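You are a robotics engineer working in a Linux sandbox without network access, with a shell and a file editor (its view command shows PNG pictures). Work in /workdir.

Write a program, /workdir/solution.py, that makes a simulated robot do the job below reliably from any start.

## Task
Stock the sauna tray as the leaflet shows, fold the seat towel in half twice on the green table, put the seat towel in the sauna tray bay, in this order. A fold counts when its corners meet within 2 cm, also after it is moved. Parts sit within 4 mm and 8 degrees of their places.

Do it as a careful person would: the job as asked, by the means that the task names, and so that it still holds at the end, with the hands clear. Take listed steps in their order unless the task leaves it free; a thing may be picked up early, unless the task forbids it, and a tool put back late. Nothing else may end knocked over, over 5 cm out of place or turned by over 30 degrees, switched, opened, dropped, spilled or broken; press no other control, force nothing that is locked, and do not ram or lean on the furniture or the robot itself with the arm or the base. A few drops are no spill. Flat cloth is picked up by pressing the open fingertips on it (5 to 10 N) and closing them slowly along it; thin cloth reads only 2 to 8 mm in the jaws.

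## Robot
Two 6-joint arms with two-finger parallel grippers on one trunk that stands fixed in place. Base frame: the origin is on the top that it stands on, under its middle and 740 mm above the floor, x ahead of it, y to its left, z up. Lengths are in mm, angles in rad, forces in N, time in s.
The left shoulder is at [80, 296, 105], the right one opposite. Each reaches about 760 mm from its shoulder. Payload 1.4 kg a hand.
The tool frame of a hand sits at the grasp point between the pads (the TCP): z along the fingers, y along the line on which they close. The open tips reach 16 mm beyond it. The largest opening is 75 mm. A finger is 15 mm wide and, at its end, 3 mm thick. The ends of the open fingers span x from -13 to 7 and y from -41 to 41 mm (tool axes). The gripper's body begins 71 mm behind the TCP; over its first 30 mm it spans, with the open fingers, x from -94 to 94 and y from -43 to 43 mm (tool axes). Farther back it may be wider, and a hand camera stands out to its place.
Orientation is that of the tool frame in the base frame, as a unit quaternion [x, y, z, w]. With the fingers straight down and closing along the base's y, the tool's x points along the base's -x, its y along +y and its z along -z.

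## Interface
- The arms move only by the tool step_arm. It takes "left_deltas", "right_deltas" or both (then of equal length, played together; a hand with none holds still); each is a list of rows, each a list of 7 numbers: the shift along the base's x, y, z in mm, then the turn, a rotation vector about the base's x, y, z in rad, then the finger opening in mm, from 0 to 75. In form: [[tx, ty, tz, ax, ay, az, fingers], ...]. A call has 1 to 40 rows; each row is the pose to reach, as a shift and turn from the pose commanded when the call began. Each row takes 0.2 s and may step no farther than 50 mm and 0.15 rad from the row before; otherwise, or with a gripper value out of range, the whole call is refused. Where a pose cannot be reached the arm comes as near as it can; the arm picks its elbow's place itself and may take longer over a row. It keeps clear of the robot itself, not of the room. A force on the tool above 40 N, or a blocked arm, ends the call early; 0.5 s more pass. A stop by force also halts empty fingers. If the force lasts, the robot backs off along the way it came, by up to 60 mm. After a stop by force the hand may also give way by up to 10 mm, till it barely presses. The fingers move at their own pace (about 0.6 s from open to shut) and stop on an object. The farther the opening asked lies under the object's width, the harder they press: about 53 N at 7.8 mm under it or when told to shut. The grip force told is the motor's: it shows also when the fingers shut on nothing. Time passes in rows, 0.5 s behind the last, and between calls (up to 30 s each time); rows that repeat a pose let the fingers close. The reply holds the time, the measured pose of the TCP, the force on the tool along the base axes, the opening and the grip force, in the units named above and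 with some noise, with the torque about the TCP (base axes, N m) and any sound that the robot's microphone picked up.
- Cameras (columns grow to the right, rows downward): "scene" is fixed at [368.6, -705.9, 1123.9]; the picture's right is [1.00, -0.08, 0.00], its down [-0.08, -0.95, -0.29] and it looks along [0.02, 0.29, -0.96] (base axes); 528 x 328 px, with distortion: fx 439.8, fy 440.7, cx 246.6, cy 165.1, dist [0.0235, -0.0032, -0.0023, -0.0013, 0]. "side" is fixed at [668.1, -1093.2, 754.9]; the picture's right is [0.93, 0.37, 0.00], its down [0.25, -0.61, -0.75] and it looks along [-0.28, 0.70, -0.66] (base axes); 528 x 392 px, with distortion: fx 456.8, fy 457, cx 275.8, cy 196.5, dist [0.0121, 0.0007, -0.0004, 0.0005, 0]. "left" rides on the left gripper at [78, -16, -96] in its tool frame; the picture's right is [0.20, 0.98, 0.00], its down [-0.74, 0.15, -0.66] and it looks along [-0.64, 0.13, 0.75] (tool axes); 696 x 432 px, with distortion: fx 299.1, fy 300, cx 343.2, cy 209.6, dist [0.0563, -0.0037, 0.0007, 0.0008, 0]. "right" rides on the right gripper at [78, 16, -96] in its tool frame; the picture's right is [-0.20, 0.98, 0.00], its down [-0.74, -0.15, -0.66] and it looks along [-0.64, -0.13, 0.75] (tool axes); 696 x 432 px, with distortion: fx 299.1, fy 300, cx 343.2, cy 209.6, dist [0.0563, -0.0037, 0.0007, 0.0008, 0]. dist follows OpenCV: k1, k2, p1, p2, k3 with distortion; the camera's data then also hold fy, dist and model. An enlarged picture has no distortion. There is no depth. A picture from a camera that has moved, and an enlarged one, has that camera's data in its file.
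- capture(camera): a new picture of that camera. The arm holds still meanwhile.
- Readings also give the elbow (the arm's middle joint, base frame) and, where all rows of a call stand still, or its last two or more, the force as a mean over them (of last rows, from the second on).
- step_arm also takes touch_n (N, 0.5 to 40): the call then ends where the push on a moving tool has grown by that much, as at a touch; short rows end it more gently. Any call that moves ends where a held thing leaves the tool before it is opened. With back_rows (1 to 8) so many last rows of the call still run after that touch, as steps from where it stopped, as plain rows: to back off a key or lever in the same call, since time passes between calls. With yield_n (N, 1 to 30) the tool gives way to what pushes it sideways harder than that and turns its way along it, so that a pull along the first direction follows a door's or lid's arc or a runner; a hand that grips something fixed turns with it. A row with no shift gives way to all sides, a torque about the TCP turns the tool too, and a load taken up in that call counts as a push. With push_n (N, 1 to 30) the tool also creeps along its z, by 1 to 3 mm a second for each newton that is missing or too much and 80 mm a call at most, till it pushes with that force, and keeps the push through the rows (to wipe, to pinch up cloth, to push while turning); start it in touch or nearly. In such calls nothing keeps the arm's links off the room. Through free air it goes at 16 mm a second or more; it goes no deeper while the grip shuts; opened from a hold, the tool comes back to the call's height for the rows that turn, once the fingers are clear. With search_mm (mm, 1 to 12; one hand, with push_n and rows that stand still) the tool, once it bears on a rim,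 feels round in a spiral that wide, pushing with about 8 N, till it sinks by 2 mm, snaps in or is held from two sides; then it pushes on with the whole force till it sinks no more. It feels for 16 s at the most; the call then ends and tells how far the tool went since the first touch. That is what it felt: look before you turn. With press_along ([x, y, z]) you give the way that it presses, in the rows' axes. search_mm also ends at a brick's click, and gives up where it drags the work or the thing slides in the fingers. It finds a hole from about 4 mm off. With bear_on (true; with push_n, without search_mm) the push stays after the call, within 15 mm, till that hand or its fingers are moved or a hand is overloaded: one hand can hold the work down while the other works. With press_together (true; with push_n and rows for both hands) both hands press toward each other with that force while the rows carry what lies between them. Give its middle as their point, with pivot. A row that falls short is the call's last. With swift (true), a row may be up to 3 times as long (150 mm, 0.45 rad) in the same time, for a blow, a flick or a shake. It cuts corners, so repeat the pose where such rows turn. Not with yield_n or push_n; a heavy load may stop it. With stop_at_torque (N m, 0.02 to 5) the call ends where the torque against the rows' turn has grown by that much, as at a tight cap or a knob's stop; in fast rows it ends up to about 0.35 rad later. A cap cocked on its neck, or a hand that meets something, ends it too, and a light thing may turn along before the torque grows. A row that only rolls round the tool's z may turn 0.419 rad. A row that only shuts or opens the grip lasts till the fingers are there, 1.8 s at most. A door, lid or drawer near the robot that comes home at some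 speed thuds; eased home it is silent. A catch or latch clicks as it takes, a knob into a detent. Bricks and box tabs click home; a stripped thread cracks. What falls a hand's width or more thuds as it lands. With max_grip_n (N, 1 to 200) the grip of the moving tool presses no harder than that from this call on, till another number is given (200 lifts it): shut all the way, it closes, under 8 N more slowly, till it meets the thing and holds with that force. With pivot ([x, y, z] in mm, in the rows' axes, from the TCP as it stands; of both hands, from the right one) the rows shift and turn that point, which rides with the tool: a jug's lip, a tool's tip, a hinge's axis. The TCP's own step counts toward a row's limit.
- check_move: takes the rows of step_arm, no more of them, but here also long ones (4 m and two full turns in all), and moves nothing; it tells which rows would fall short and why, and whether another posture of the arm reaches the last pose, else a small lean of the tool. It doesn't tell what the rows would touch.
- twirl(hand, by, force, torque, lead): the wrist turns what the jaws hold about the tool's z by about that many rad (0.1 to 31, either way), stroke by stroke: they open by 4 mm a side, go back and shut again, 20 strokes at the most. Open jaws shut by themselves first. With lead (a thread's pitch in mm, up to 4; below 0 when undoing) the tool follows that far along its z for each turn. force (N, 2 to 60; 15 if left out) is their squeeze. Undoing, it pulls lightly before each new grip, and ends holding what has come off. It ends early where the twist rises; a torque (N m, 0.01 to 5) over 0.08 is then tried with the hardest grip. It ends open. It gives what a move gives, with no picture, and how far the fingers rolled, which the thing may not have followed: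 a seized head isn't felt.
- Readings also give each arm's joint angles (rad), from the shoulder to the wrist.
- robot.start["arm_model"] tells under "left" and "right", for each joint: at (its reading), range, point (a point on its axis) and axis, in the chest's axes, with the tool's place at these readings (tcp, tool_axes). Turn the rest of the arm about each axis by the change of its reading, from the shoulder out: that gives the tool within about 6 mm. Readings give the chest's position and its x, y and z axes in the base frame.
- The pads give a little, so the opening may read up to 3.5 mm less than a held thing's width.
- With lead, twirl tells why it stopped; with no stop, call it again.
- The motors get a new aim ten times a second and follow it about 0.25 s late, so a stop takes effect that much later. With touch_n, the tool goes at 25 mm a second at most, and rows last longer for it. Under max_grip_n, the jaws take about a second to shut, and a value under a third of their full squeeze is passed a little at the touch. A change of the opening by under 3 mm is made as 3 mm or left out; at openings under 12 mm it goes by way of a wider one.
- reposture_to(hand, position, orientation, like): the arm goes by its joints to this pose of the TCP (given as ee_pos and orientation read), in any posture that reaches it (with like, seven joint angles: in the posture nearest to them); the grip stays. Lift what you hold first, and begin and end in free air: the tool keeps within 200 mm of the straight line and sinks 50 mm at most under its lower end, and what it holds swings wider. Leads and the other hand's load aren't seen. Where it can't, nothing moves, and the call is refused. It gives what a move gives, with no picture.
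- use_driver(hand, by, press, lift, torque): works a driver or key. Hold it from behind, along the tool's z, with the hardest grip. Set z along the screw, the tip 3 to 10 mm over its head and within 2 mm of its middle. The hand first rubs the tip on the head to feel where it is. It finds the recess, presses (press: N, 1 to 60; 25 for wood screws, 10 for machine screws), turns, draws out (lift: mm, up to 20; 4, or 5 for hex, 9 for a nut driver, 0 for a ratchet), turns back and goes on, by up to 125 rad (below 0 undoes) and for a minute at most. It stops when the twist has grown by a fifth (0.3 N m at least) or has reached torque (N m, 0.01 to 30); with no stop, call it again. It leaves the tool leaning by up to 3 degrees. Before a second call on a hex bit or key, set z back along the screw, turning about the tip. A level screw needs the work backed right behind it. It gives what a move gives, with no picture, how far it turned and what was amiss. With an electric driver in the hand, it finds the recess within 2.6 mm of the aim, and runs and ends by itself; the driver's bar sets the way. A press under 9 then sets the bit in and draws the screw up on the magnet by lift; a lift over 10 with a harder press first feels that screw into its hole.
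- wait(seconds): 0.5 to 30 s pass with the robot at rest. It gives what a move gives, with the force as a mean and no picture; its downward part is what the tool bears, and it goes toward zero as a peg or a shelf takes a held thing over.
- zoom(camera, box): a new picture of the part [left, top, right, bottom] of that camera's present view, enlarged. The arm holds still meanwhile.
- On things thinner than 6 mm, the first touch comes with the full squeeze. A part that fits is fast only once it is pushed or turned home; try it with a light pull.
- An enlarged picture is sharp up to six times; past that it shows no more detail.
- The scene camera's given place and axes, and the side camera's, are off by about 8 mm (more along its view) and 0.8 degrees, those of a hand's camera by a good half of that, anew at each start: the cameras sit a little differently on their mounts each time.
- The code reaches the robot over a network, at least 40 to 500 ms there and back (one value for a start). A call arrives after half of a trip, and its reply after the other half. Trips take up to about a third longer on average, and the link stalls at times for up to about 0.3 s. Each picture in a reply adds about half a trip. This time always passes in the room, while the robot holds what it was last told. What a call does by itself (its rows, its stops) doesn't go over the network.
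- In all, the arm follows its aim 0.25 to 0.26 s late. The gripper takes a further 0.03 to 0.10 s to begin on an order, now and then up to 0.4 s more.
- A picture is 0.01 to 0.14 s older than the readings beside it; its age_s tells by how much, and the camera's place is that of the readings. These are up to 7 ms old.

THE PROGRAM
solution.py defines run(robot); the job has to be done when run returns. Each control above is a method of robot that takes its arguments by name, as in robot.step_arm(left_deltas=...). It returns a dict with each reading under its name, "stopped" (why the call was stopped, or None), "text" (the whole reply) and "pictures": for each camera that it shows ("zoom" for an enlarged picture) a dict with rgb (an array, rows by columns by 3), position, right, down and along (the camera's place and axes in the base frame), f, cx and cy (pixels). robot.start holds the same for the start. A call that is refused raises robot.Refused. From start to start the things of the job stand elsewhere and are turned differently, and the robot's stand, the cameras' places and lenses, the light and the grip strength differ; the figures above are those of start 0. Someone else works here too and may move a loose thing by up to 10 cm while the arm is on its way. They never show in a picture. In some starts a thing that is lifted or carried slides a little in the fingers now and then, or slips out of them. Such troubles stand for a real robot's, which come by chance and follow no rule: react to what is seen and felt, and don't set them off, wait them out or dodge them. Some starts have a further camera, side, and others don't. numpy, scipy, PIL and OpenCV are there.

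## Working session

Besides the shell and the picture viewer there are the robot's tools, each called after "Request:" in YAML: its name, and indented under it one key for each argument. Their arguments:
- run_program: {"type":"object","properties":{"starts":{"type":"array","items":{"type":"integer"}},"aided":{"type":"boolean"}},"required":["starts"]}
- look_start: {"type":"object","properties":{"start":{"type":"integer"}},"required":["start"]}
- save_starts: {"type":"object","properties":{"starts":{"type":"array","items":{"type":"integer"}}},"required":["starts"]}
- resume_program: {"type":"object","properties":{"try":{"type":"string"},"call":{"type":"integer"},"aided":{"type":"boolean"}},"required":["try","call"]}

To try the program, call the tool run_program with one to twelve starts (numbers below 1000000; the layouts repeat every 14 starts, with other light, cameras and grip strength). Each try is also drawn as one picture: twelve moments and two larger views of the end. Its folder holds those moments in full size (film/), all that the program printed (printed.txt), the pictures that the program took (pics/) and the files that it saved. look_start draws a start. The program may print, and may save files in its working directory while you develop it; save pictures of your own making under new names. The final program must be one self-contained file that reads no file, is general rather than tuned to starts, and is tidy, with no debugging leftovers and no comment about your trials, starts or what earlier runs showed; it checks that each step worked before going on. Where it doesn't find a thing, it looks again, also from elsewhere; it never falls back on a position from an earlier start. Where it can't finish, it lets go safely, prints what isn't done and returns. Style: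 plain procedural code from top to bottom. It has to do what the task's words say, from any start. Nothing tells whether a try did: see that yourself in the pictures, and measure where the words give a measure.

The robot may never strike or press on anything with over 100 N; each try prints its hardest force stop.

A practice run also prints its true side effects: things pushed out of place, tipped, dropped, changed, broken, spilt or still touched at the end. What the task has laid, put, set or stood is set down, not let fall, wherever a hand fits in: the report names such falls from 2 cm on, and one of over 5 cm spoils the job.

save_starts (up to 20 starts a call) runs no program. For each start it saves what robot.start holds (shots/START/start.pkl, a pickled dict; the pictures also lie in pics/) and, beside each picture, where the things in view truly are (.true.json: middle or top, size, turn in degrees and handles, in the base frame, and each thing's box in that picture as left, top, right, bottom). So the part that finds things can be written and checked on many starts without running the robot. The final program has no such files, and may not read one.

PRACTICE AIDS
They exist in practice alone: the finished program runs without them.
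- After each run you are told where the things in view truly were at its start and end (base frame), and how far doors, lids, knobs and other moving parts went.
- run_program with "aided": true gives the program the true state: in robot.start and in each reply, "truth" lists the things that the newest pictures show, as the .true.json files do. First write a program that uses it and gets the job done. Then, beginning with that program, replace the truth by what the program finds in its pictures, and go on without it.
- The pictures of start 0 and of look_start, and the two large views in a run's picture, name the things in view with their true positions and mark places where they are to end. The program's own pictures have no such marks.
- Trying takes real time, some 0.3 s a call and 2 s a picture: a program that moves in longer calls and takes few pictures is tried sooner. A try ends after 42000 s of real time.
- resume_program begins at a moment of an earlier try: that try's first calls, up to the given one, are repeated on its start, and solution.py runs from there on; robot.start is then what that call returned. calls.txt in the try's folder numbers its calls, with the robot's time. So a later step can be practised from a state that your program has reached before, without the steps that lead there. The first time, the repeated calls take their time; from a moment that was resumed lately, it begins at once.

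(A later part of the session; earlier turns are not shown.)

```bash
cd /workdir && ls dev dev/src && wc -l dev/src/*.py
```

```text
dev:
build.sh
calfit.py
crop.py
ed.py
exp1.py
exp2.py
exp3.py
explib.py
gripview.py
held_data.py
hooks.py
kin.py
load.py
mont.py
ov.py
rp.py
src
sum.sh
t1.py
t10.py
t11.py
t12.py
t13.py
t14.py
t15.py
t16.py
t17.py
t18.py
t19.py
t2.py
t20.py
t21.py
t3.py
t4.py
t5.py
t6.py
t7.py
t8.py
t9.py
vis0.py
x1.py
x2.py

dev/src:
10_geometry.py
15_body.py
20_things.py
30_vision.py
40_arms.py
50_planning.py
60_survey.py
70_grasps.py
80_stocking.py
99_run.py
  124 dev/src/10_geometry.py
   28 dev/src/15_body.py
  137 dev/src/20_things.py
  209 dev/src/30_vision.py
  149 dev/src/40_arms.py
  127 dev/src/50_planning.py
  285 dev/src/60_survey.py
  172 dev/src/70_grasps.py
  322 dev/src/80_stocking.py
   18 dev/src/99_run.py
 1571 total
```

```bash
cd /workdir && cat dev/src/10_geometry.py dev/src/15_body.py dev/src/20_things.py
```

```text
"""Stock the sauna tray, fold the seat towel in half twice and lay it in the tray's bay.

Lengths are in mm, angles in rad. A pose is a 4 x 4 matrix; most helpers also take stacks of them.
"""
from types import SimpleNamespace

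import cv2
import numpy as np
from numpy.linalg import inv, norm
from scipy.optimize import least_squares
from scipy.spatial.transform import Rotation


# ---------------------------------------------------------------- poses

def turn(axis, angle):
    """A rotation about x, y or z (axis 0, 1 or 2)."""
    angle = np.asarray(angle, float)
    i, j = (axis + 1) % 3, (axis + 2) % 3
    T = np.zeros(angle.shape + (4, 4))
    T[..., axis, axis] = T[..., 3, 3] = 1
    T[..., i, i] = T[..., j, j] = np.cos(angle)
    T[..., j, i] = np.sin(angle)
    T[..., i, j] = -np.sin(angle)
    return T


def shift(x, y, z):
    point = np.stack(np.broadcast_arrays(x, y, z), -1)
    T = np.tile(np.eye(4), point.shape[:-1] + (1, 1))
    T[..., :3, 3] = point
    return T


def to_pose(vector):
    """The pose for a shift and a rotation vector."""
    vector = np.asarray(vector, float)
    T = shift(vector[..., 0], vector[..., 1], vector[..., 2])
    T[..., :3, :3] = Rotation.from_rotvec(vector[..., 3:].reshape(-1, 3)).as_matrix().reshape(T[..., :3, :3].shape)
    return T


def to_vector(T):
    rotation = Rotation.from_matrix(T[..., :3, :3].reshape(-1, 3, 3)).as_rotvec()
    return np.concatenate([T[..., :3, 3], rotation.reshape(T.shape[:-2] + (3,))], -1)


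def apply(T, points):
    return points @ np.swapaxes(T[..., :3, :3], -1, -2) + T[..., None, :3, 3]


def unit(vector):
    return vector / np.maximum(norm(vector, axis=-1, keepdims=True), 1e-9)


def heading(vector):
    return np.arctan2(vector[..., 1], vector[..., 0])


def grid(*axes):
    """Every combination of the given values, one in a row."""
    return np.stack(np.meshgrid(*axes, indexing="ij"), -1).reshape(-1, len(axes)).astype(float)


def blend(start, end, steps):
    """Poses on the straight line from start to end, both included."""
    share = np.linspace(0, 1, steps + 1)[:, None]
    poses = to_pose(share * to_vector(inv(start) @ end))
    return start @ poses


# ---------------------------------------------------------------- the arms

SIDE = {"left": -1.0, "right": 1.0}
JOINT_LOW = np.array([-2.583, -1.536, 0.5, -1.536, 0.1, -2.059])
JOINT_HIGH = np.array([3.019, 2.059, 3.054, 1.536, 3.04, 2.059])
UPPER_ARM, FOREARM, WRIST_DROP, TOOL_OFFSET = 264.0, (245.0, 60.0), 74.0, (44.0, 166.3)
DOWN = turn(1, np.pi)


def arm_foot(hand):
    return np.array([60.0, -300.0 * SIDE[hand], 105.0])


def links(hand, q):
    """The poses of upper arm, forearm, wrist and tool for the joint angles q."""
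    side = SIDE[hand]
    upper = shift(*arm_foot(hand)) @ turn(2, side * q[..., 0]) @ shift(20, 0, 0) @ turn(1, q[..., 1])
    fore = upper @ shift(0, 0, UPPER_ARM) @ turn(1, q[..., 2] - np.pi / 2)
    wrist = fore @ shift(FOREARM[0], 0, FOREARM[1]) @ turn(1, q[..., 3] - np.pi / 2)
    tool = wrist @ shift(0, 0, -WRIST_DROP) @ turn(0, side * (np.pi / 2 - q[..., 4])) @ turn(2, -side * q[..., 5])
    return upper, fore, wrist, tool @ shift(-TOOL_OFFSET[0], 0, -TOOL_OFFSET[1]) @ DOWN


def inverse_kinematics(hand, T):
    """The elbow-up joint angles for a tool pose; NaN where it is out of reach."""
    side = SIDE[hand]
    wrist = T[..., :3, :] @ np.array([-TOOL_OFFSET[0], 0, -TOOL_OFFSET[1], 1]) - arm_foot(hand)
    yaw = heading(wrist)
    M = turn(2, -yaw) @ T @ DOWN
    pitch = np.arctan2(M[..., 0, 2], M[..., 2, 2])
    sway = np.arcsin(np.clip(M[..., 1, 2], -1, 1))
    roll = np.arctan2(M[..., 1, 0], M[..., 1, 1])
    out = norm(wrist[..., :2], axis=-1) - 20 + WRIST_DROP * np.sin(pitch)
    up = wrist[..., 2] + WRIST_DROP * np.cos(pitch)
    fore = norm(FOREARM)
    cosine = (out ** 2 + up ** 2 - UPPER_ARM ** 2 - fore ** 2) / (2 * UPPER_ARM * fore)
    bend = np.arccos(np.where(abs(cosine) < 1, cosine, np.nan))
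    shoulder = np.arctan2(out, up) - np.arctan2(fore * np.sin(bend), UPPER_ARM + fore * np.cos(bend))
    elbow = bend + np.arctan2(FOREARM[1], FOREARM[0])
    return np.stack([side * yaw, shoulder, elbow, pitch - shoulder - elbow + np.pi,
                     np.pi / 2 + side * sway, -side * roll], -1)


def joint_room(q):
    """How far the joints stay from their limits."""
    return np.nan_to_num(np.minimum(q - JOINT_LOW, JOINT_HIGH - q).min(-1), nan=-1.0)


def tool_at(point, yaw, tilt, roll=0.0):
    """Fingers down at a point, tipped forward by tilt towards the heading yaw, then rolled."""
    point = np.asarray(point, float)
    place = shift(point[..., 0], point[..., 1], point[..., 2])
    return place @ turn(2, yaw) @ turn(1, -np.asarray(tilt)) @ turn(2, roll) @ DOWN


def spheres(start, end, count):
    """Rows of centre and radius along a line."""
    return np.linspace(start, end, count, dtype=float)


def moved(T, balls):
    centres = apply(T, balls[:, :3])
    return np.concatenate([centres, np.broadcast_to(balls[:, 3:], centres.shape[:-1] + (1,))], -1)


def hand_spheres(hand, opening):
    """The convex pieces of a hand in its tool frame, each as rows of centre and radius."""
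    slices = [(14, -8, 2, 3), (4, -16, 3, 3), (-8, -27, 5, 4), (-22, -39, 7, 4), (-38, -56, 10, 4), (-55, -82, 13, 4)]
    finger = [spheres((7 - r, opening / 2 + r, z, r), (back + r, opening / 2 + r, z, r), n) for z, back, r, n in slices]
    fingers = [np.vstack(rows) * [1, side, 1, 1] for side in (-1, 1) for rows in (finger[:4], finger[3:])]
    rail = np.c_[grid(np.linspace(-82, -7, 4), np.linspace(-31, 31, 4), [-82]), np.full(16, 15)]
    motor = np.vstack([spheres((-44, 0, -112, 32), (-44, 0, -170, 38), 4), spheres((-80, -14, -108, 17), (-80, 14, -108, 17), 2)])
    camera = np.array([[86, 17 * SIDE[hand], -110, 20.0]])
    return fingers + [rail, motor, camera, spheres((-10, 0, -125, 8), (75, 14 * SIDE[hand], -122, 8), 7)]


# Upper arm, forearm and wrist in their own frames, and the foot that they stand on.
LINK_SPHERES = [np.c_[grid([0], [-14, 14], np.linspace(0, UPPER_ARM, 8)), np.full(16, 33)],
                np.vstack([spheres((0, 0, 0, 45), (60, 0, 60, 42), 3), spheres((100, 0, 60, 38), (245, 0, 60, 40), 5)]),
                np.vstack([spheres((0, 0, 0, 40), (65, 0, -WRIST_DROP, 40), 4), [[25, 0, -WRIST_DROP, 38]]])]
FOOT_SPHERES = spheres((0, 0, -75, 55), (0, 0, 0, 55), 3)


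# ---------------------------------------------------------------- the things

# Colours relative to the table's green: log(red / green), log(blue / green), log(brightness).
COLOURS = {
    "table": (0.0, 0.0, 0.0),
    "brown glass": (0.5, -0.14, -0.5),
    "black": (0.27, 0.17, -0.65),
    "white": (0.14, 0.23, 0.6),
    "label": (0.17, 0.13, 0.45),
    "blue": (-0.29, 0.67, 0.1),
    "green": (-0.31, -0.33, -0.2),
    "yellow": (0.32, -0.84, 0.17),
    "orange": (0.5, -0.74, -0.16),
    "brown cap": (0.59, -0.23, -0.25),
    "soap": (0.32, 0.09, -0.72),
    "wood": (0.26, -0.04, 0.48),
    "bristle": (0.2, 0.03, 0.22),
    "pink": (0.82, 0.42, 0.33),
    "stone": (0.16, 0.19, 0.14),
    "insert": (0.35, 0.1, -0.38),
    "tray": (0.49, -0.16, 0.05),
    "paper": (0.15, 0.22, 0.7),
    "wall": (0.82, 0.09, -0.3),
}
ROUGH = {"stone": True, "bristle": True, "wood": False}
GREY = np.array([0.15, 0.22], np.float32)
COLOUR_INDEX = {name: i for i, name in enumerate(COLOURS)}


def rounded_box(size, radius):
    """Vertices of an upright box with rounded edges."""
    size = np.array(size, float)
    directions = unit(grid([0, 0.5, 1], [0, 0.5, 1], [0, 0.5, 1])[1:])
    corner = size / 2 - radius + radius * directions
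    return np.vstack([corner * sign for sign in grid([-1, 1], [-1, 1], [-1, 1])]) + [0, 0, size[2] / 2]


def rings(profile, count=48):
    """Vertices of a solid of revolution, from its (radius, height) pairs."""
    angle = np.arange(count) * 2 * np.pi / count
    return np.vstack([np.c_[r * np.cos(angle), r * np.sin(angle), np.full(count, z)] for r, z in profile])


def box_skin(size, paint, step):
    """Rows of point, normal, area and colour that cover an upright box."""
    rows = []
    for axis in range(3):
        counts = [1 if i == axis else max(2, round(size[i] / step)) for i in range(3)]
        face = grid(*[(np.arange(n) + 0.5) / n - 0.5 for n in counts]) * size + [0, 0, size[2] / 2]
        area = np.prod(size) / size[axis] / len(face)
        for normal in (np.eye(3)[axis], -np.eye(3)[axis]):
            rows += [[*p, *normal, area, COLOUR_INDEX[paint(*p)]] for p in face + normal * size[axis] / 2]
    return np.array(rows)


def box_thing(size, radius, paint, step, **more):
    return SimpleNamespace(size=np.array(size, float), round=False, pieces=[rounded_box(size, radius)], edges=None,
                           skin=box_skin(size, paint, step), **more)


def box_part(size, radius, paint, pocket, turns):
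    """A box-shaped part; turns are the headings in its pocket that look the same."""
    return box_thing(size, radius, paint, 7, pocket=pocket, turns=np.array(turns))


def bottle_part(width, height, body, cap, pocket):
    r, neck, shoulder, label = width / 2, height - 16.0, height - 28.0, (height - 72.0, height - 42.0)
    bands = [(0, 0, r, 0, body), (r, 0, r, label[0], body), (r, label[0], r, label[1], "label"),
             (r, label[1], r, shoulder, body), (r, shoulder, 10, neck, body),
             (10, neck, 10, height, cap), (10, height, 0, height, cap)]
    rows = []
    for r0, z0, r1, z1, colour in bands:
        length = np.hypot(r1 - r0, z1 - z0)
        count = int(np.ceil(length / 10))
        for share, angle in grid((np.arange(count) + 0.5) / count, np.arange(10) * np.pi / 5):
            radius, out = r0 + share * (r1 - r0), np.array([np.cos(angle), np.sin(angle)])
            rows.append([*radius * out, z0 + share * (z1 - z0), *out * (z1 - z0) / length, (r0 - r1) / length,
                         radius * np.pi / 5 * length / count, COLOUR_INDEX[colour]])
    pieces = [rings([(r - 1, 0), (r, 1), (r, shoulder), (10, neck)]), rings([(10, neck), (10, height)])]
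    return SimpleNamespace(size=np.array([width, width, height], float), round=True, pieces=pieces, edges=None,
                           skin=np.array(rows), pocket=pocket, turns=np.arange(24) * np.pi / 12)


def timer_paint(x, y, z):
    if y > -8.9 or abs(x) > 5 or not 42 < z < 123:
        return "wood"
    return "pink" if z < 77 else "white"


# The parts in the order of the leaflet's steps, each with its pocket in the tray's frame.
PARTS = {
    "pumice stone": box_part((42, 20, 75), 5, lambda x, y, z: "stone", (-95.6, -87), (0, np.pi)),
    "nail brush": box_part((34, 24, 85), 2, lambda x, y, z: "wood" if y > 0 else "bristle", (-32.3, -87), (0,)),
    "soap": box_part((50, 24, 70), 4, lambda x, y, z: "soap", (92.3, -87), (0, np.pi)),
    "sand timer": box_part((30, 18, 130), 2, timer_paint, (26, -87), (0,)),
    "tar bottle": bottle_part(38, 113, "brown glass", "black", (98.5, -147)),
    "birch bottle": bottle_part(29, 98, "green", "yellow", (33, -147)),
    "honey bottle": bottle_part(41, 80, "orange", "brown cap", (-30.3, -147)),
    "lotion bottle": bottle_part(34, 103, "white", "blue", (-96.5, -147)),
}
PARTS["nail brush"].pieces = [rounded_box((34, 12, 85), 3) + [0, 6, 0], rounded_box((29.5, 12, 81), 1) + [0, -6, 2]]

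# The tray's frame: origin under its middle, y from the pockets towards the bay.
TRAY_SIZE, TRAY_FLOOR, BAY_SIZE, BAY_MIDDLE = (270.0, 360.0, 30.0), 5.0, (256.0, 235.0), (0.0, 55.5)


def edge_line(start, end, step):
    """Rows of point and direction along a straight edge."""
    start, end = np.array(start, float), np.array(end, float)
    count = max(2, int(norm(end - start) / step))
    share = (np.arange(count)[:, None] + 0.5) / count
    return np.c_[start + share * (end - start), np.tile(unit(end - start), (count, 1))]


def edge_frame(x, y, z, width, depth, step):
    corners = np.array([[-1, -1, 0], [1, -1, 0], [1, 1, 0], [-1, 1, 0]]) * [width / 2, depth / 2, 0] + [x, y, z]
    return np.vstack([edge_line(corners[i - 1], corners[i], step) for i in range(4)])


def tray_edges():
    """The tray's rim and the mouths of its pockets, which are 2 mm wider than their parts."""
    width, depth, top = TRAY_SIZE
    rows = [edge_frame(0, 0, top, width, depth, 8), edge_frame(*BAY_MIDDLE, top, *BAY_SIZE, 8)]
    for part in PARTS.values():
        if part.round:
            mouth = rings([(part.size[0] / 2 + 1, 0)], 28)
            rows.append(np.c_[mouth + [*part.pocket, top], np.cross([0, 0, 1], unit(mouth))])
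        else:
            rows.append(edge_frame(*part.pocket, top, *part.size[:2] + 2, 4))
    return np.vstack(rows)


TRAY = box_thing(TRAY_SIZE, 0, lambda x, y, z: "insert" if y < -62 else "tray", 25)
TRAY.edges = tray_edges()
LEAFLET, LEAFLET_LEAN = box_thing((420, 2, 297), 0, lambda x, y, z: "paper", 35), -0.47
```

```bash
cd /workdir && cat dev/src/30_vision.py dev/src/40_arms.py
```

```text
# ---------------------------------------------------------------- pictures

def make_view(picture):
    """A picture without distortion, with its lens, its given pose and its colours relative to the table's."""
    lens = np.array([[picture["f"], 0, picture["cx"]], [0, picture.get("fy", picture["f"]), picture["cy"]], [0, 0, 1]])
    rgb, hidden = picture["rgb"].astype(np.float32), np.zeros(picture["rgb"].shape[:2], np.uint8)
    if "dist" in picture:
        maps = cv2.initUndistortRectifyMap(lens, np.array(picture["dist"], float), None, lens, hidden.shape[::-1], cv2.CV_32FC1)
        rgb = cv2.remap(rgb, *maps, cv2.INTER_LINEAR, borderMode=cv2.BORDER_REPLICATE)
        hidden = cv2.remap(hidden, *maps, cv2.INTER_NEAREST, borderValue=1)
    rgb = cv2.GaussianBlur(rgb, (0, 0), 0.7)
    pose = shift(*picture["position"])
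    pose[:3, :3] = Rotation.from_matrix(np.array([picture["right"], picture["down"], picture["along"]]).T).as_matrix()
    log = np.log(rgb + 8)
    colour = np.dstack([log[..., 0] - log[..., 1], log[..., 2] - log[..., 1], log.mean(2)])
    green = (colour[..., 0] < -0.06) & (colour[..., 1] < -0.12) & (colour[..., 2] > 3.6)
    colour -= np.median(colour[green], 0) if green.mean() > 0.01 else np.array([-0.2, -0.3, 4.8], np.float32)
    return SimpleNamespace(rgb=rgb, lens=lens, pose=pose, colour=colour, size=np.array(rgb.shape[1::-1]),
                           hidden=hidden, floor=-np.inf, likeness={}, scale=lens[0, 0] / (abs(pose[2, 3]) + 100))


def to_pixels(view, points):
    """Pixels of points that are given in the camera's frame."""
    return points[..., :2] / np.maximum(points[..., 2:], 1) * view.lens.diagonal()[:2] + view.lens[:2, 2]


def project(view, points):
    return to_pixels(view, apply(inv(view.pose), np.asarray(points, float)))


def unproject(view, pixels, height):
    """Where the pixels' rays meet a level plane."""
    flat = (np.asarray(pixels, float) - view.lens[:2, 2]) / view.lens.diagonal()[:2]
    rays = np.concatenate([flat, np.ones_like(flat[..., :1])], -1) @ view.pose[:3, :3].T
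    return view.pose[:3, 3] + rays * (height - view.pose[2, 3]) / np.minimum(rays[..., 2:], -1e-3)


def sample(image, pixels, outside=0):
    if not pixels.size:
        return np.zeros(pixels.shape[:-1] + image.shape[2:])
    rows = pixels.reshape(-1, pixels.shape[-2], 2).astype(np.float32)
    values = [cv2.remap(image, block, None, cv2.INTER_LINEAR, borderValue=(outside,) * 4)
              for block in np.split(rows, range(30000, len(rows), 30000))]
    return np.concatenate(values).reshape(pixels.shape[:-1] + image.shape[2:])


def hide(view, points):
    """Mark the picture as covered by the convex body with these vertices."""
    local = apply(inv(view.pose), points)
    if (local[:, 2] > 5).sum() > 2:
        hull = cv2.convexHull(np.clip(to_pixels(view, local[local[:, 2] > 5]), -9000, 9000).astype(np.int32))
        cv2.fillConvexPoly(view.hidden, hull, 1)
        cv2.polylines(view.hidden, [hull], True, 1, 3)


def in_sight(view, pixels):
    return sample(view.hidden.astype(np.float32), pixels, 1) < 0.01


def roughness(view):
    """From 0 to 1, how speckled or ribbed the picture is within a few millimetres of each pixel."""
    light = np.uint8(np.clip(128 + 60 * view.colour[..., 2], 0, 255))
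    size = 2 * int(min(4.5 * view.scale, 12)) + 1
    ripple = cv2.medianBlur(cv2.absdiff(light, cv2.medianBlur(light, size)), size)
    return np.clip((ripple.astype(np.float32) - 1) / 3, 0, 1)


def likeness(view, name):
    """From 0 to 1, how much each pixel looks like the named colour in any light or shade."""
    if name not in view.likeness:
        target = np.array(COLOURS[name], np.float32)
        spread = 0.07 + 0.22 * norm(target[:2] - GREY)
        off = (view.colour - target) / np.float32([spread, spread, 0.5])
        off[..., 2] *= np.where((off[..., 2] < 0) & (target[2] > 0.2), 0.7, 1)
        if norm(target[:2] - GREY) < 0.2:
            off[..., 0] *= np.where(off[..., 0] > 0, 0.5, 1)
        view.likeness[name] = 1 / (1 + ((off ** 2).sum(2) / 3) ** 2)
        if target[2] > 0.4:
            view.likeness[name] = np.maximum(view.likeness[name], np.float32(0.7) * (view.rgb[..., :2].min(2) > 246))
        if name in ROUGH and view.scale > 0.9:
            view.likeness[name] *= 1 - 0.6 * abs(roughness(view) - ROUGH[name])
    return view.likeness[name]


def colour_scores(view, thing, poses, thinning=1):
    """For each pose, how well the thing's colours are found inside its outline and not round it."""
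    if not 0 < len(poses) <= 3000:
        blocks = [colour_scores(view, thing, poses[i:i + 3000], thinning) for i in range(0, len(poses), 3000)]
        return np.concatenate([np.zeros(0), *blocks])
    skin = thing.skin[np.random.default_rng(0).permutation(len(thing.skin))[::thinning]]
    colours = skin[:, 7].astype(int)
    maps = {i: likeness(view, list(COLOURS)[i]) for i in set(colours)}
    local = inv(view.pose) @ poses
    points = apply(local, skin[:, :3])
    pixels = to_pixels(view, points)
    normals = skin[:, 3:6] @ np.swapaxes(local[:, :3, :3], 1, 2)
    facing = np.maximum(-(normals * unit(points)).sum(-1), 0) * skin[:, 6]
    seen = facing * in_sight(view, pixels)
    areas = np.array([(0.4 * facing + 0.6 * seen)[:, colours == i].sum(1) + 1 for i in maps])
    matches = np.array([(sample(maps[i], pixels[:, colours == i]) * seen[:, colours == i]).sum(1) for i in maps])
    inside = (matches / areas ** 0.6).sum(0) / (areas ** 0.4).sum(0)

    outward = rings([(1, 0)], 12)[:, :2]
    extreme = np.take_along_axis(pixels, (pixels @ outward.T).argmax(1)[..., None], 1)
    margin = np.sqrt(thinning ** 0.5 * skin[:, 6].mean()) * view.lens[0, 0] / np.maximum(points[:, :1, 2:], 20)
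    ring = extreme + margin * outward
    ring = np.hstack([ring + share * (np.roll(ring, 1, 1) - ring) for share in (0, 0.25, 0.5, 0.75)])
    same = np.max(list(maps.values()), 0) * (1 - view.hidden)
    return inside - 0.6 * sample(same, ring, 0.2).mean(1)


def outline(view, thing, pose):
    """Rows of point and direction, in the thing's frame, along the edges that it shows in the view."""
    if thing.edges is not None:
        return thing.edges
    local = inv(view.pose) @ pose
    flat = [to_pixels(view, apply(local, piece)).astype(np.float32) for piece in thing.pieces]
    hulls = [cv2.convexHull(pixels, returnPoints=False)[:, 0] for pixels in flat]
    rows = []
    for i, piece in enumerate(thing.pieces):
        loop = piece[np.r_[hulls[i], hulls[i][0]]]
        along = np.r_[0, np.cumsum(norm(np.diff(to_pixels(view, apply(local, loop)), axis=0), axis=1))]
        at = np.linspace(0, along[-1], 120 if i == 0 else 40, endpoint=False)
        points = np.stack([np.interp(at, along, axis) for axis in loop.T], 1)
        directions = unit(np.diff(loop, axis=0))[np.searchsorted(along, at, "right") - 1]
        others = [flat[j][hulls[j]] for j in range(len(flat)) if j != i]
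        free = [all(cv2.pointPolygonTest(other, (float(u), float(v)), True) < -1 for other in others)
                for u, v in to_pixels(view, apply(local, points))]
        rows.append(np.c_[points, directions][free])
    rows = np.vstack(rows)
    return rows[apply(pose, rows[:, :3])[:, 2] > view.floor]


def edge_pixels(view, edges, pose):
    """The edges' pixels and their unit directions along and across."""
    pixels = project(view, apply(pose, edges[:, :3]))
    along = unit(project(view, apply(pose, edges[:, :3] + 0.1 * edges[:, 3:])) - pixels)
    return pixels, along, along[:, ::-1] * [1, -1]


def edge_scores(view, edges, poses, blur):
    """For poses close to the first, how well their edges fall on the picture's."""
    image = cv2.GaussianBlur(np.log(view.rgb + 12), (0, 0), blur)
    gx, gy = blur * cv2.Sobel(image, -1, 1, 0), blur * cv2.Sobel(image, -1, 0, 1)
    xx, xy, yy = (gx * gx).sum(2), (gx * gy).sum(2), (gy * gy).sum(2)
    field = np.dstack([xx - yy, 2 * xy]) * ((1 - view.hidden) / (xx + yy + 0.3))[..., None]
    angle = 2 * heading(edge_pixels(view, edges, poses[0])[2])
    found = sample(field, project(view, apply(poses, edges[:, :3])))
    return (found[..., 0] @ np.cos(angle) + found[..., 1] @ np.sin(angle)) / len(edges)


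def fit_edges(view, thing, pose, expected, doubt, reach):
    """Move a pose till the thing's edges lie on the picture's, searching about reach pixels across them.

    Gives the pose, the information that the picture holds about it, and the share of the edges
    in sight that was found.
    """
    length = 2 if thing.edges is not None else np.clip(3 * view.scale, 2, 7)
    for width in np.geomspace(reach, 1, 10):
        edges = outline(view, thing, pose)
        pixels, along, across = edge_pixels(view, edges, pose)
        steps = np.arange(-2.5 * width - 1.5, 2.5 * width + 1.6, 0.5)
        lines = pixels[:, None] + across[:, None] * steps[:, None]
        profile = np.mean([sample(view.rgb, lines + k * along[:, None]) for k in np.linspace(-length, length, 7)], 0)
        change, grey = profile[:, 2:] - profile[:, :-2], unit(profile[:, 1:-1] + 8)
        lighter = (change * grey).sum(2, keepdims=True)
        slope = np.hypot(lighter[..., 0], 2 * norm(change - lighter * grey, axis=2)) / np.sqrt(profile.mean((1, 2)) + 10)[:, None]
        before, middle, after = slope[:, :-2], slope[:, 1:-1], slope[:, 2:]
        peaks = (middle >= before) * (middle >= after) * np.sqrt(middle) * np.exp(-0.5 * (steps[2:-2] / width) ** 2)
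        best = np.arange(len(edges)), peaks.argmax(1)
        bend = np.minimum(before[best] - 2 * middle[best] + after[best], -1e-6)
        offset = steps[2:-2][best[1]] + np.clip(0.25 * (before[best] - after[best]) / bend, -0.5, 0.5)
        seen = in_sight(view, lines[:, [0, -1]]).all(1)
        weight = seen * (peaks[best] > 0) * np.minimum(middle[best] / 0.7, 1) ** 2 / (1 + (1.5 * offset / width) ** 2)
        nudged = project(view, apply(pose @ to_pose(np.eye(6) * 1e-4), edges[:, :3]))
        jacobian = ((nudged - pixels) * across).sum(-1).T / 1e-4
        trust = (1 if thing.edges is not None else 0.25 / (1 + (0.5 * view.scale) ** 2)) / width
        information = trust * jacobian.T @ (jacobian * weight[:, None])
        pull = trust * jacobian.T @ (weight * offset) - inv(doubt) @ to_vector(inv(expected) @ pose)
        pose = pose @ to_pose(np.linalg.solve(information + inv(doubt), pull))
    return pose, information, weight.sum() / max(seen.sum(), 20)


def doubt_about(pose, centre, shifts, turns):
    """The covariance, in the pose's frame, of shifts along and turns about the axes of the pose centre."""
    spread = np.r_[np.broadcast_to(shifts, 3), np.broadcast_to(turns, 3)]
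    moves = to_vector(inv(pose) @ centre @ to_pose(np.diag(spread) * 1e-3) @ inv(centre) @ pose) * 1e3
    return moves.T @ moves


DRAWS = np.vstack([np.zeros(6), np.random.default_rng(0).normal(size=(399, 6))])


def locate(view, thing, expected, doubt):
    """Find a thing near its expected pose; doubt is that pose's covariance in its own frame."""
    pose, spread = expected, np.linalg.cholesky(doubt + 1e-10 * np.eye(6))
    for scale in (1.4, 0.7, 0.35, 0.2):
        poses = pose @ to_pose(scale * np.roll(DRAWS, int(scale * 10), 1) @ spread.T)
        cost = (to_vector(inv(expected) @ poses) @ inv(spread).T) ** 2
        pose = poses[(colour_scores(view, thing, poses) - 0.004 * cost.sum(1)).argmax()]
    if thing.edges is not None:
        for scale, blur in ((0.3, 4), (0.15, 3), (0.07, 2)):
            poses = pose @ to_pose(scale * np.vstack([np.roll(DRAWS, k, 1) for k in range(3)]) @ spread.T)
            pose = poses[edge_scores(view, thing.edges, poses, blur).argmax()]
    pose, information, share = fit_edges(view, thing, pose, expected, doubt + 1e-10 * np.eye(6), 4)
    return SimpleNamespace(pose=pose, information=information, share=share,
                           colour=colour_scores(view, thing, pose[None])[0])


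# ---------------------------------------------------------------- the real arms and their cameras

class Trouble(Exception):
    """A step did not work."""


# An arm's errors: offsets of its six joints, a shift of its foot, and shift and turn of its camera on the mount.
ERROR_SPREAD = np.r_[[0.012] * 3, [0.04] * 3, [4] * 3, 4, 4, 7, [0.008] * 3]
MID_POSTURE = np.array([-0.2, 0.07, 1.73, 1.34, 1.57, -0.2])


def foot_shift(hand, errors):
    """The foot's shift, reckoned so that the joints' offsets leave the tool in place in the middle of its reach."""
    drift = links(hand, MID_POSTURE + errors[:6])[3] - links(hand, MID_POSTURE)[3]
    return shift(*errors[6:9] - drift[:3, 3])


def true_links(job, hand, q):
    errors = job.arms[hand].errors
    return foot_shift(hand, errors) @ np.array(links(hand, q + errors[:6]))


def joints_for(job, hand, T):
    """The joint readings at which the tool truly has this pose."""
    errors = job.arms[hand].errors
    return inverse_kinematics(hand, inv(foot_shift(hand, errors)) @ T) - errors[:6]


def joints_now(job, hand):
    return np.delete(job.reading[hand + "_joint angles"], 2)


def tool_now(job, hand):
    return true_links(job, hand, joints_now(job, hand))[3]


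def mount(job, hand):
    return job.arms[hand].mount @ to_pose(job.arms[hand].errors[9:])


def gap(job, hand):
    return job.reading[hand + "_finger_gap"]


def holding(job):
    """Whether the right hand's opening still fits the part that it took."""
    return job.load is not None and job.load.width - 6 < gap(job, "right") < job.load.width + 3


def body_now(job, hand):
    """The convex pieces of an arm as it stands."""
    *arm, tool = true_links(job, hand, joints_now(job, hand))
    pieces = [moved(T, balls) for T, balls in zip(arm, LINK_SPHERES)] + [moved(shift(*arm_foot(hand)), FOOT_SPHERES)]
    return [moved(tool, balls) for balls in hand_spheres(hand, gap(job, hand))] + pieces


def play(job, paths, openings=None, **options):
    """Run paths of joint readings, one row for each posture. Gives why they were stopped, if they were."""
    count = len(next(iter(paths.values())))
    for first in range(0, count, 20):
        rows = {}
        for hand, path in paths.items():
            start, poses = links(hand, joints_now(job, hand))[3], links(hand, path[first:first + 20])[3]
            fingers = np.broadcast_to((openings or {}).get(hand, job.arms[hand].opening), count)[first:first + 20]
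            rows[hand] = np.c_[poses[:, :3, 3] - start[:3, 3], to_vector(poses @ inv(start))[:, 3:], fingers]
            job.arms[hand].opening = fingers[-1]
        lead = int(max(max(norm(row[0, :3]) / 48, norm(row[0, 3:6]) / 0.14) for row in rows.values()))
        ramp = np.c_[np.outer(np.arange(1, lead + 1) / (lead + 1), np.ones(6)), np.ones(lead)]
        deltas = {hand + "_deltas": np.vstack([ramp * row[0], row]).tolist() for hand, row in rows.items()}
        job.reading = job.robot.step_arm(**deltas, **options)
        if job.load and not holding(job):
            raise Trouble(f"the {job.load.name} slipped out of the fingers")
        if job.reading["stopped"]:
            return job.reading["stopped"]
    return None


def paced(paths, step):
    """The paths in as many even rows as it takes for no tool to go faster than step in a row."""
    length = 0
    for hand, path in paths.items():
        poses = links(hand, path)[3]
        moves = to_vector(inv(poses[:-1]) @ poses[1:])
        turns = np.maximum(norm(moves[:, 3:], axis=1), 0.7 * abs(np.diff(path, axis=0)).max(1))
        length = np.maximum(length, np.maximum(norm(moves[:, :3], axis=1), 320 * turns) + 1e-6)
    along = np.r_[0, np.cumsum(length)]
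    at = np.linspace(0, along[-1], int(along[-1] / step) + 2)[1:]
    return {hand: np.stack([np.interp(at, along, joint) for joint in path.T], 1) for hand, path in paths.items()}


def reachable(job, hand, poses):
    """The joint path through these tool poses."""
    path = joints_for(job, hand, poses)
    if np.maximum(joint_room(path), joint_room(path + [0, 0, 0.2, 0, 0, 0])).min() < -0.02:
        raise Trouble(f"the {hand} hand can't reach along its way")
    return path


def straight(job, hand, *goals):
    """The joint path that takes the tool along straight lines through these poses."""
    corners = [tool_now(job, hand), *goals]
    return reachable(job, hand, np.vstack([blend(a, b, 12) for a, b in zip(corners, corners[1:])]))


def follow(job, paths, step=30, openings=None):
    """Go along joint paths on which nothing should be met."""
    stopped = play(job, paced(paths, step), openings)
    if stopped:
        raise Trouble(f"the arm {stopped.split(';')[0]}")


def settle(job, hand, goal, tolerance=0.8, tries=4):
    """Make up for the joints' friction till the tool stands at the goal."""
    for _ in range(tries):
        error = to_vector(inv(goal) @ tool_now(job, hand))
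        if max(norm(error[:3]), 80 * norm(error[3:])) < tolerance:
            break
        follow(job, {hand: straight(job, hand, goal)}, 15)


def set_fingers(job, hand, openings, **options):
    openings = np.atleast_1d(openings)
    return play(job, {hand: np.tile(joints_now(job, hand), (len(openings), 1))}, {hand: openings}, **options)


def look(job, camera, points=None):
    """A view from a camera, enlarged on the points if there are any, with its true pose and the robot masked out."""
    if points is None:
        view = make_view(job.robot.capture(camera=camera)["pictures"][camera])
    else:
        whole = job.cameras[camera]
        whole.pose = job.scene_pose if camera == "scene" else tool_now(job, camera) @ mount(job, camera)
        pixels = np.clip(project(whole, points), 0, whole.size)
        half = whole.size / 2 * np.clip((np.ptp(pixels, axis=0) / whole.size).max(), 1 / 6, 1)
        middle = np.clip((pixels.min(0) + pixels.max(0)) / 2, half, whole.size - half)
        box = np.clip(np.r_[middle - half, middle + half], 0, np.tile(whole.size, 2)).tolist()
        view = make_view(job.robot.zoom(camera=camera, box=box)["pictures"]["zoom"])
    view.pose = job.scene_pose if camera == "scene" else tool_now(job, camera) @ mount(job, camera)
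    if points is not None:
        view.scale = view.lens[0, 0] / norm(np.mean(points, 0) - view.pose[:3, 3])
    directions = unit(grid(*[(-1, 0, 1)] * 3))
    for hand in SIDE:
        pieces = body_now(job, hand)
        for balls in pieces[:5] if hand == camera else pieces:
            margin = 1.5 if hand == camera else 10
            hide(view, (balls[:, None, :3] + (balls[:, None, 3:] + margin) * directions).reshape(-1, 3))
    return view
```

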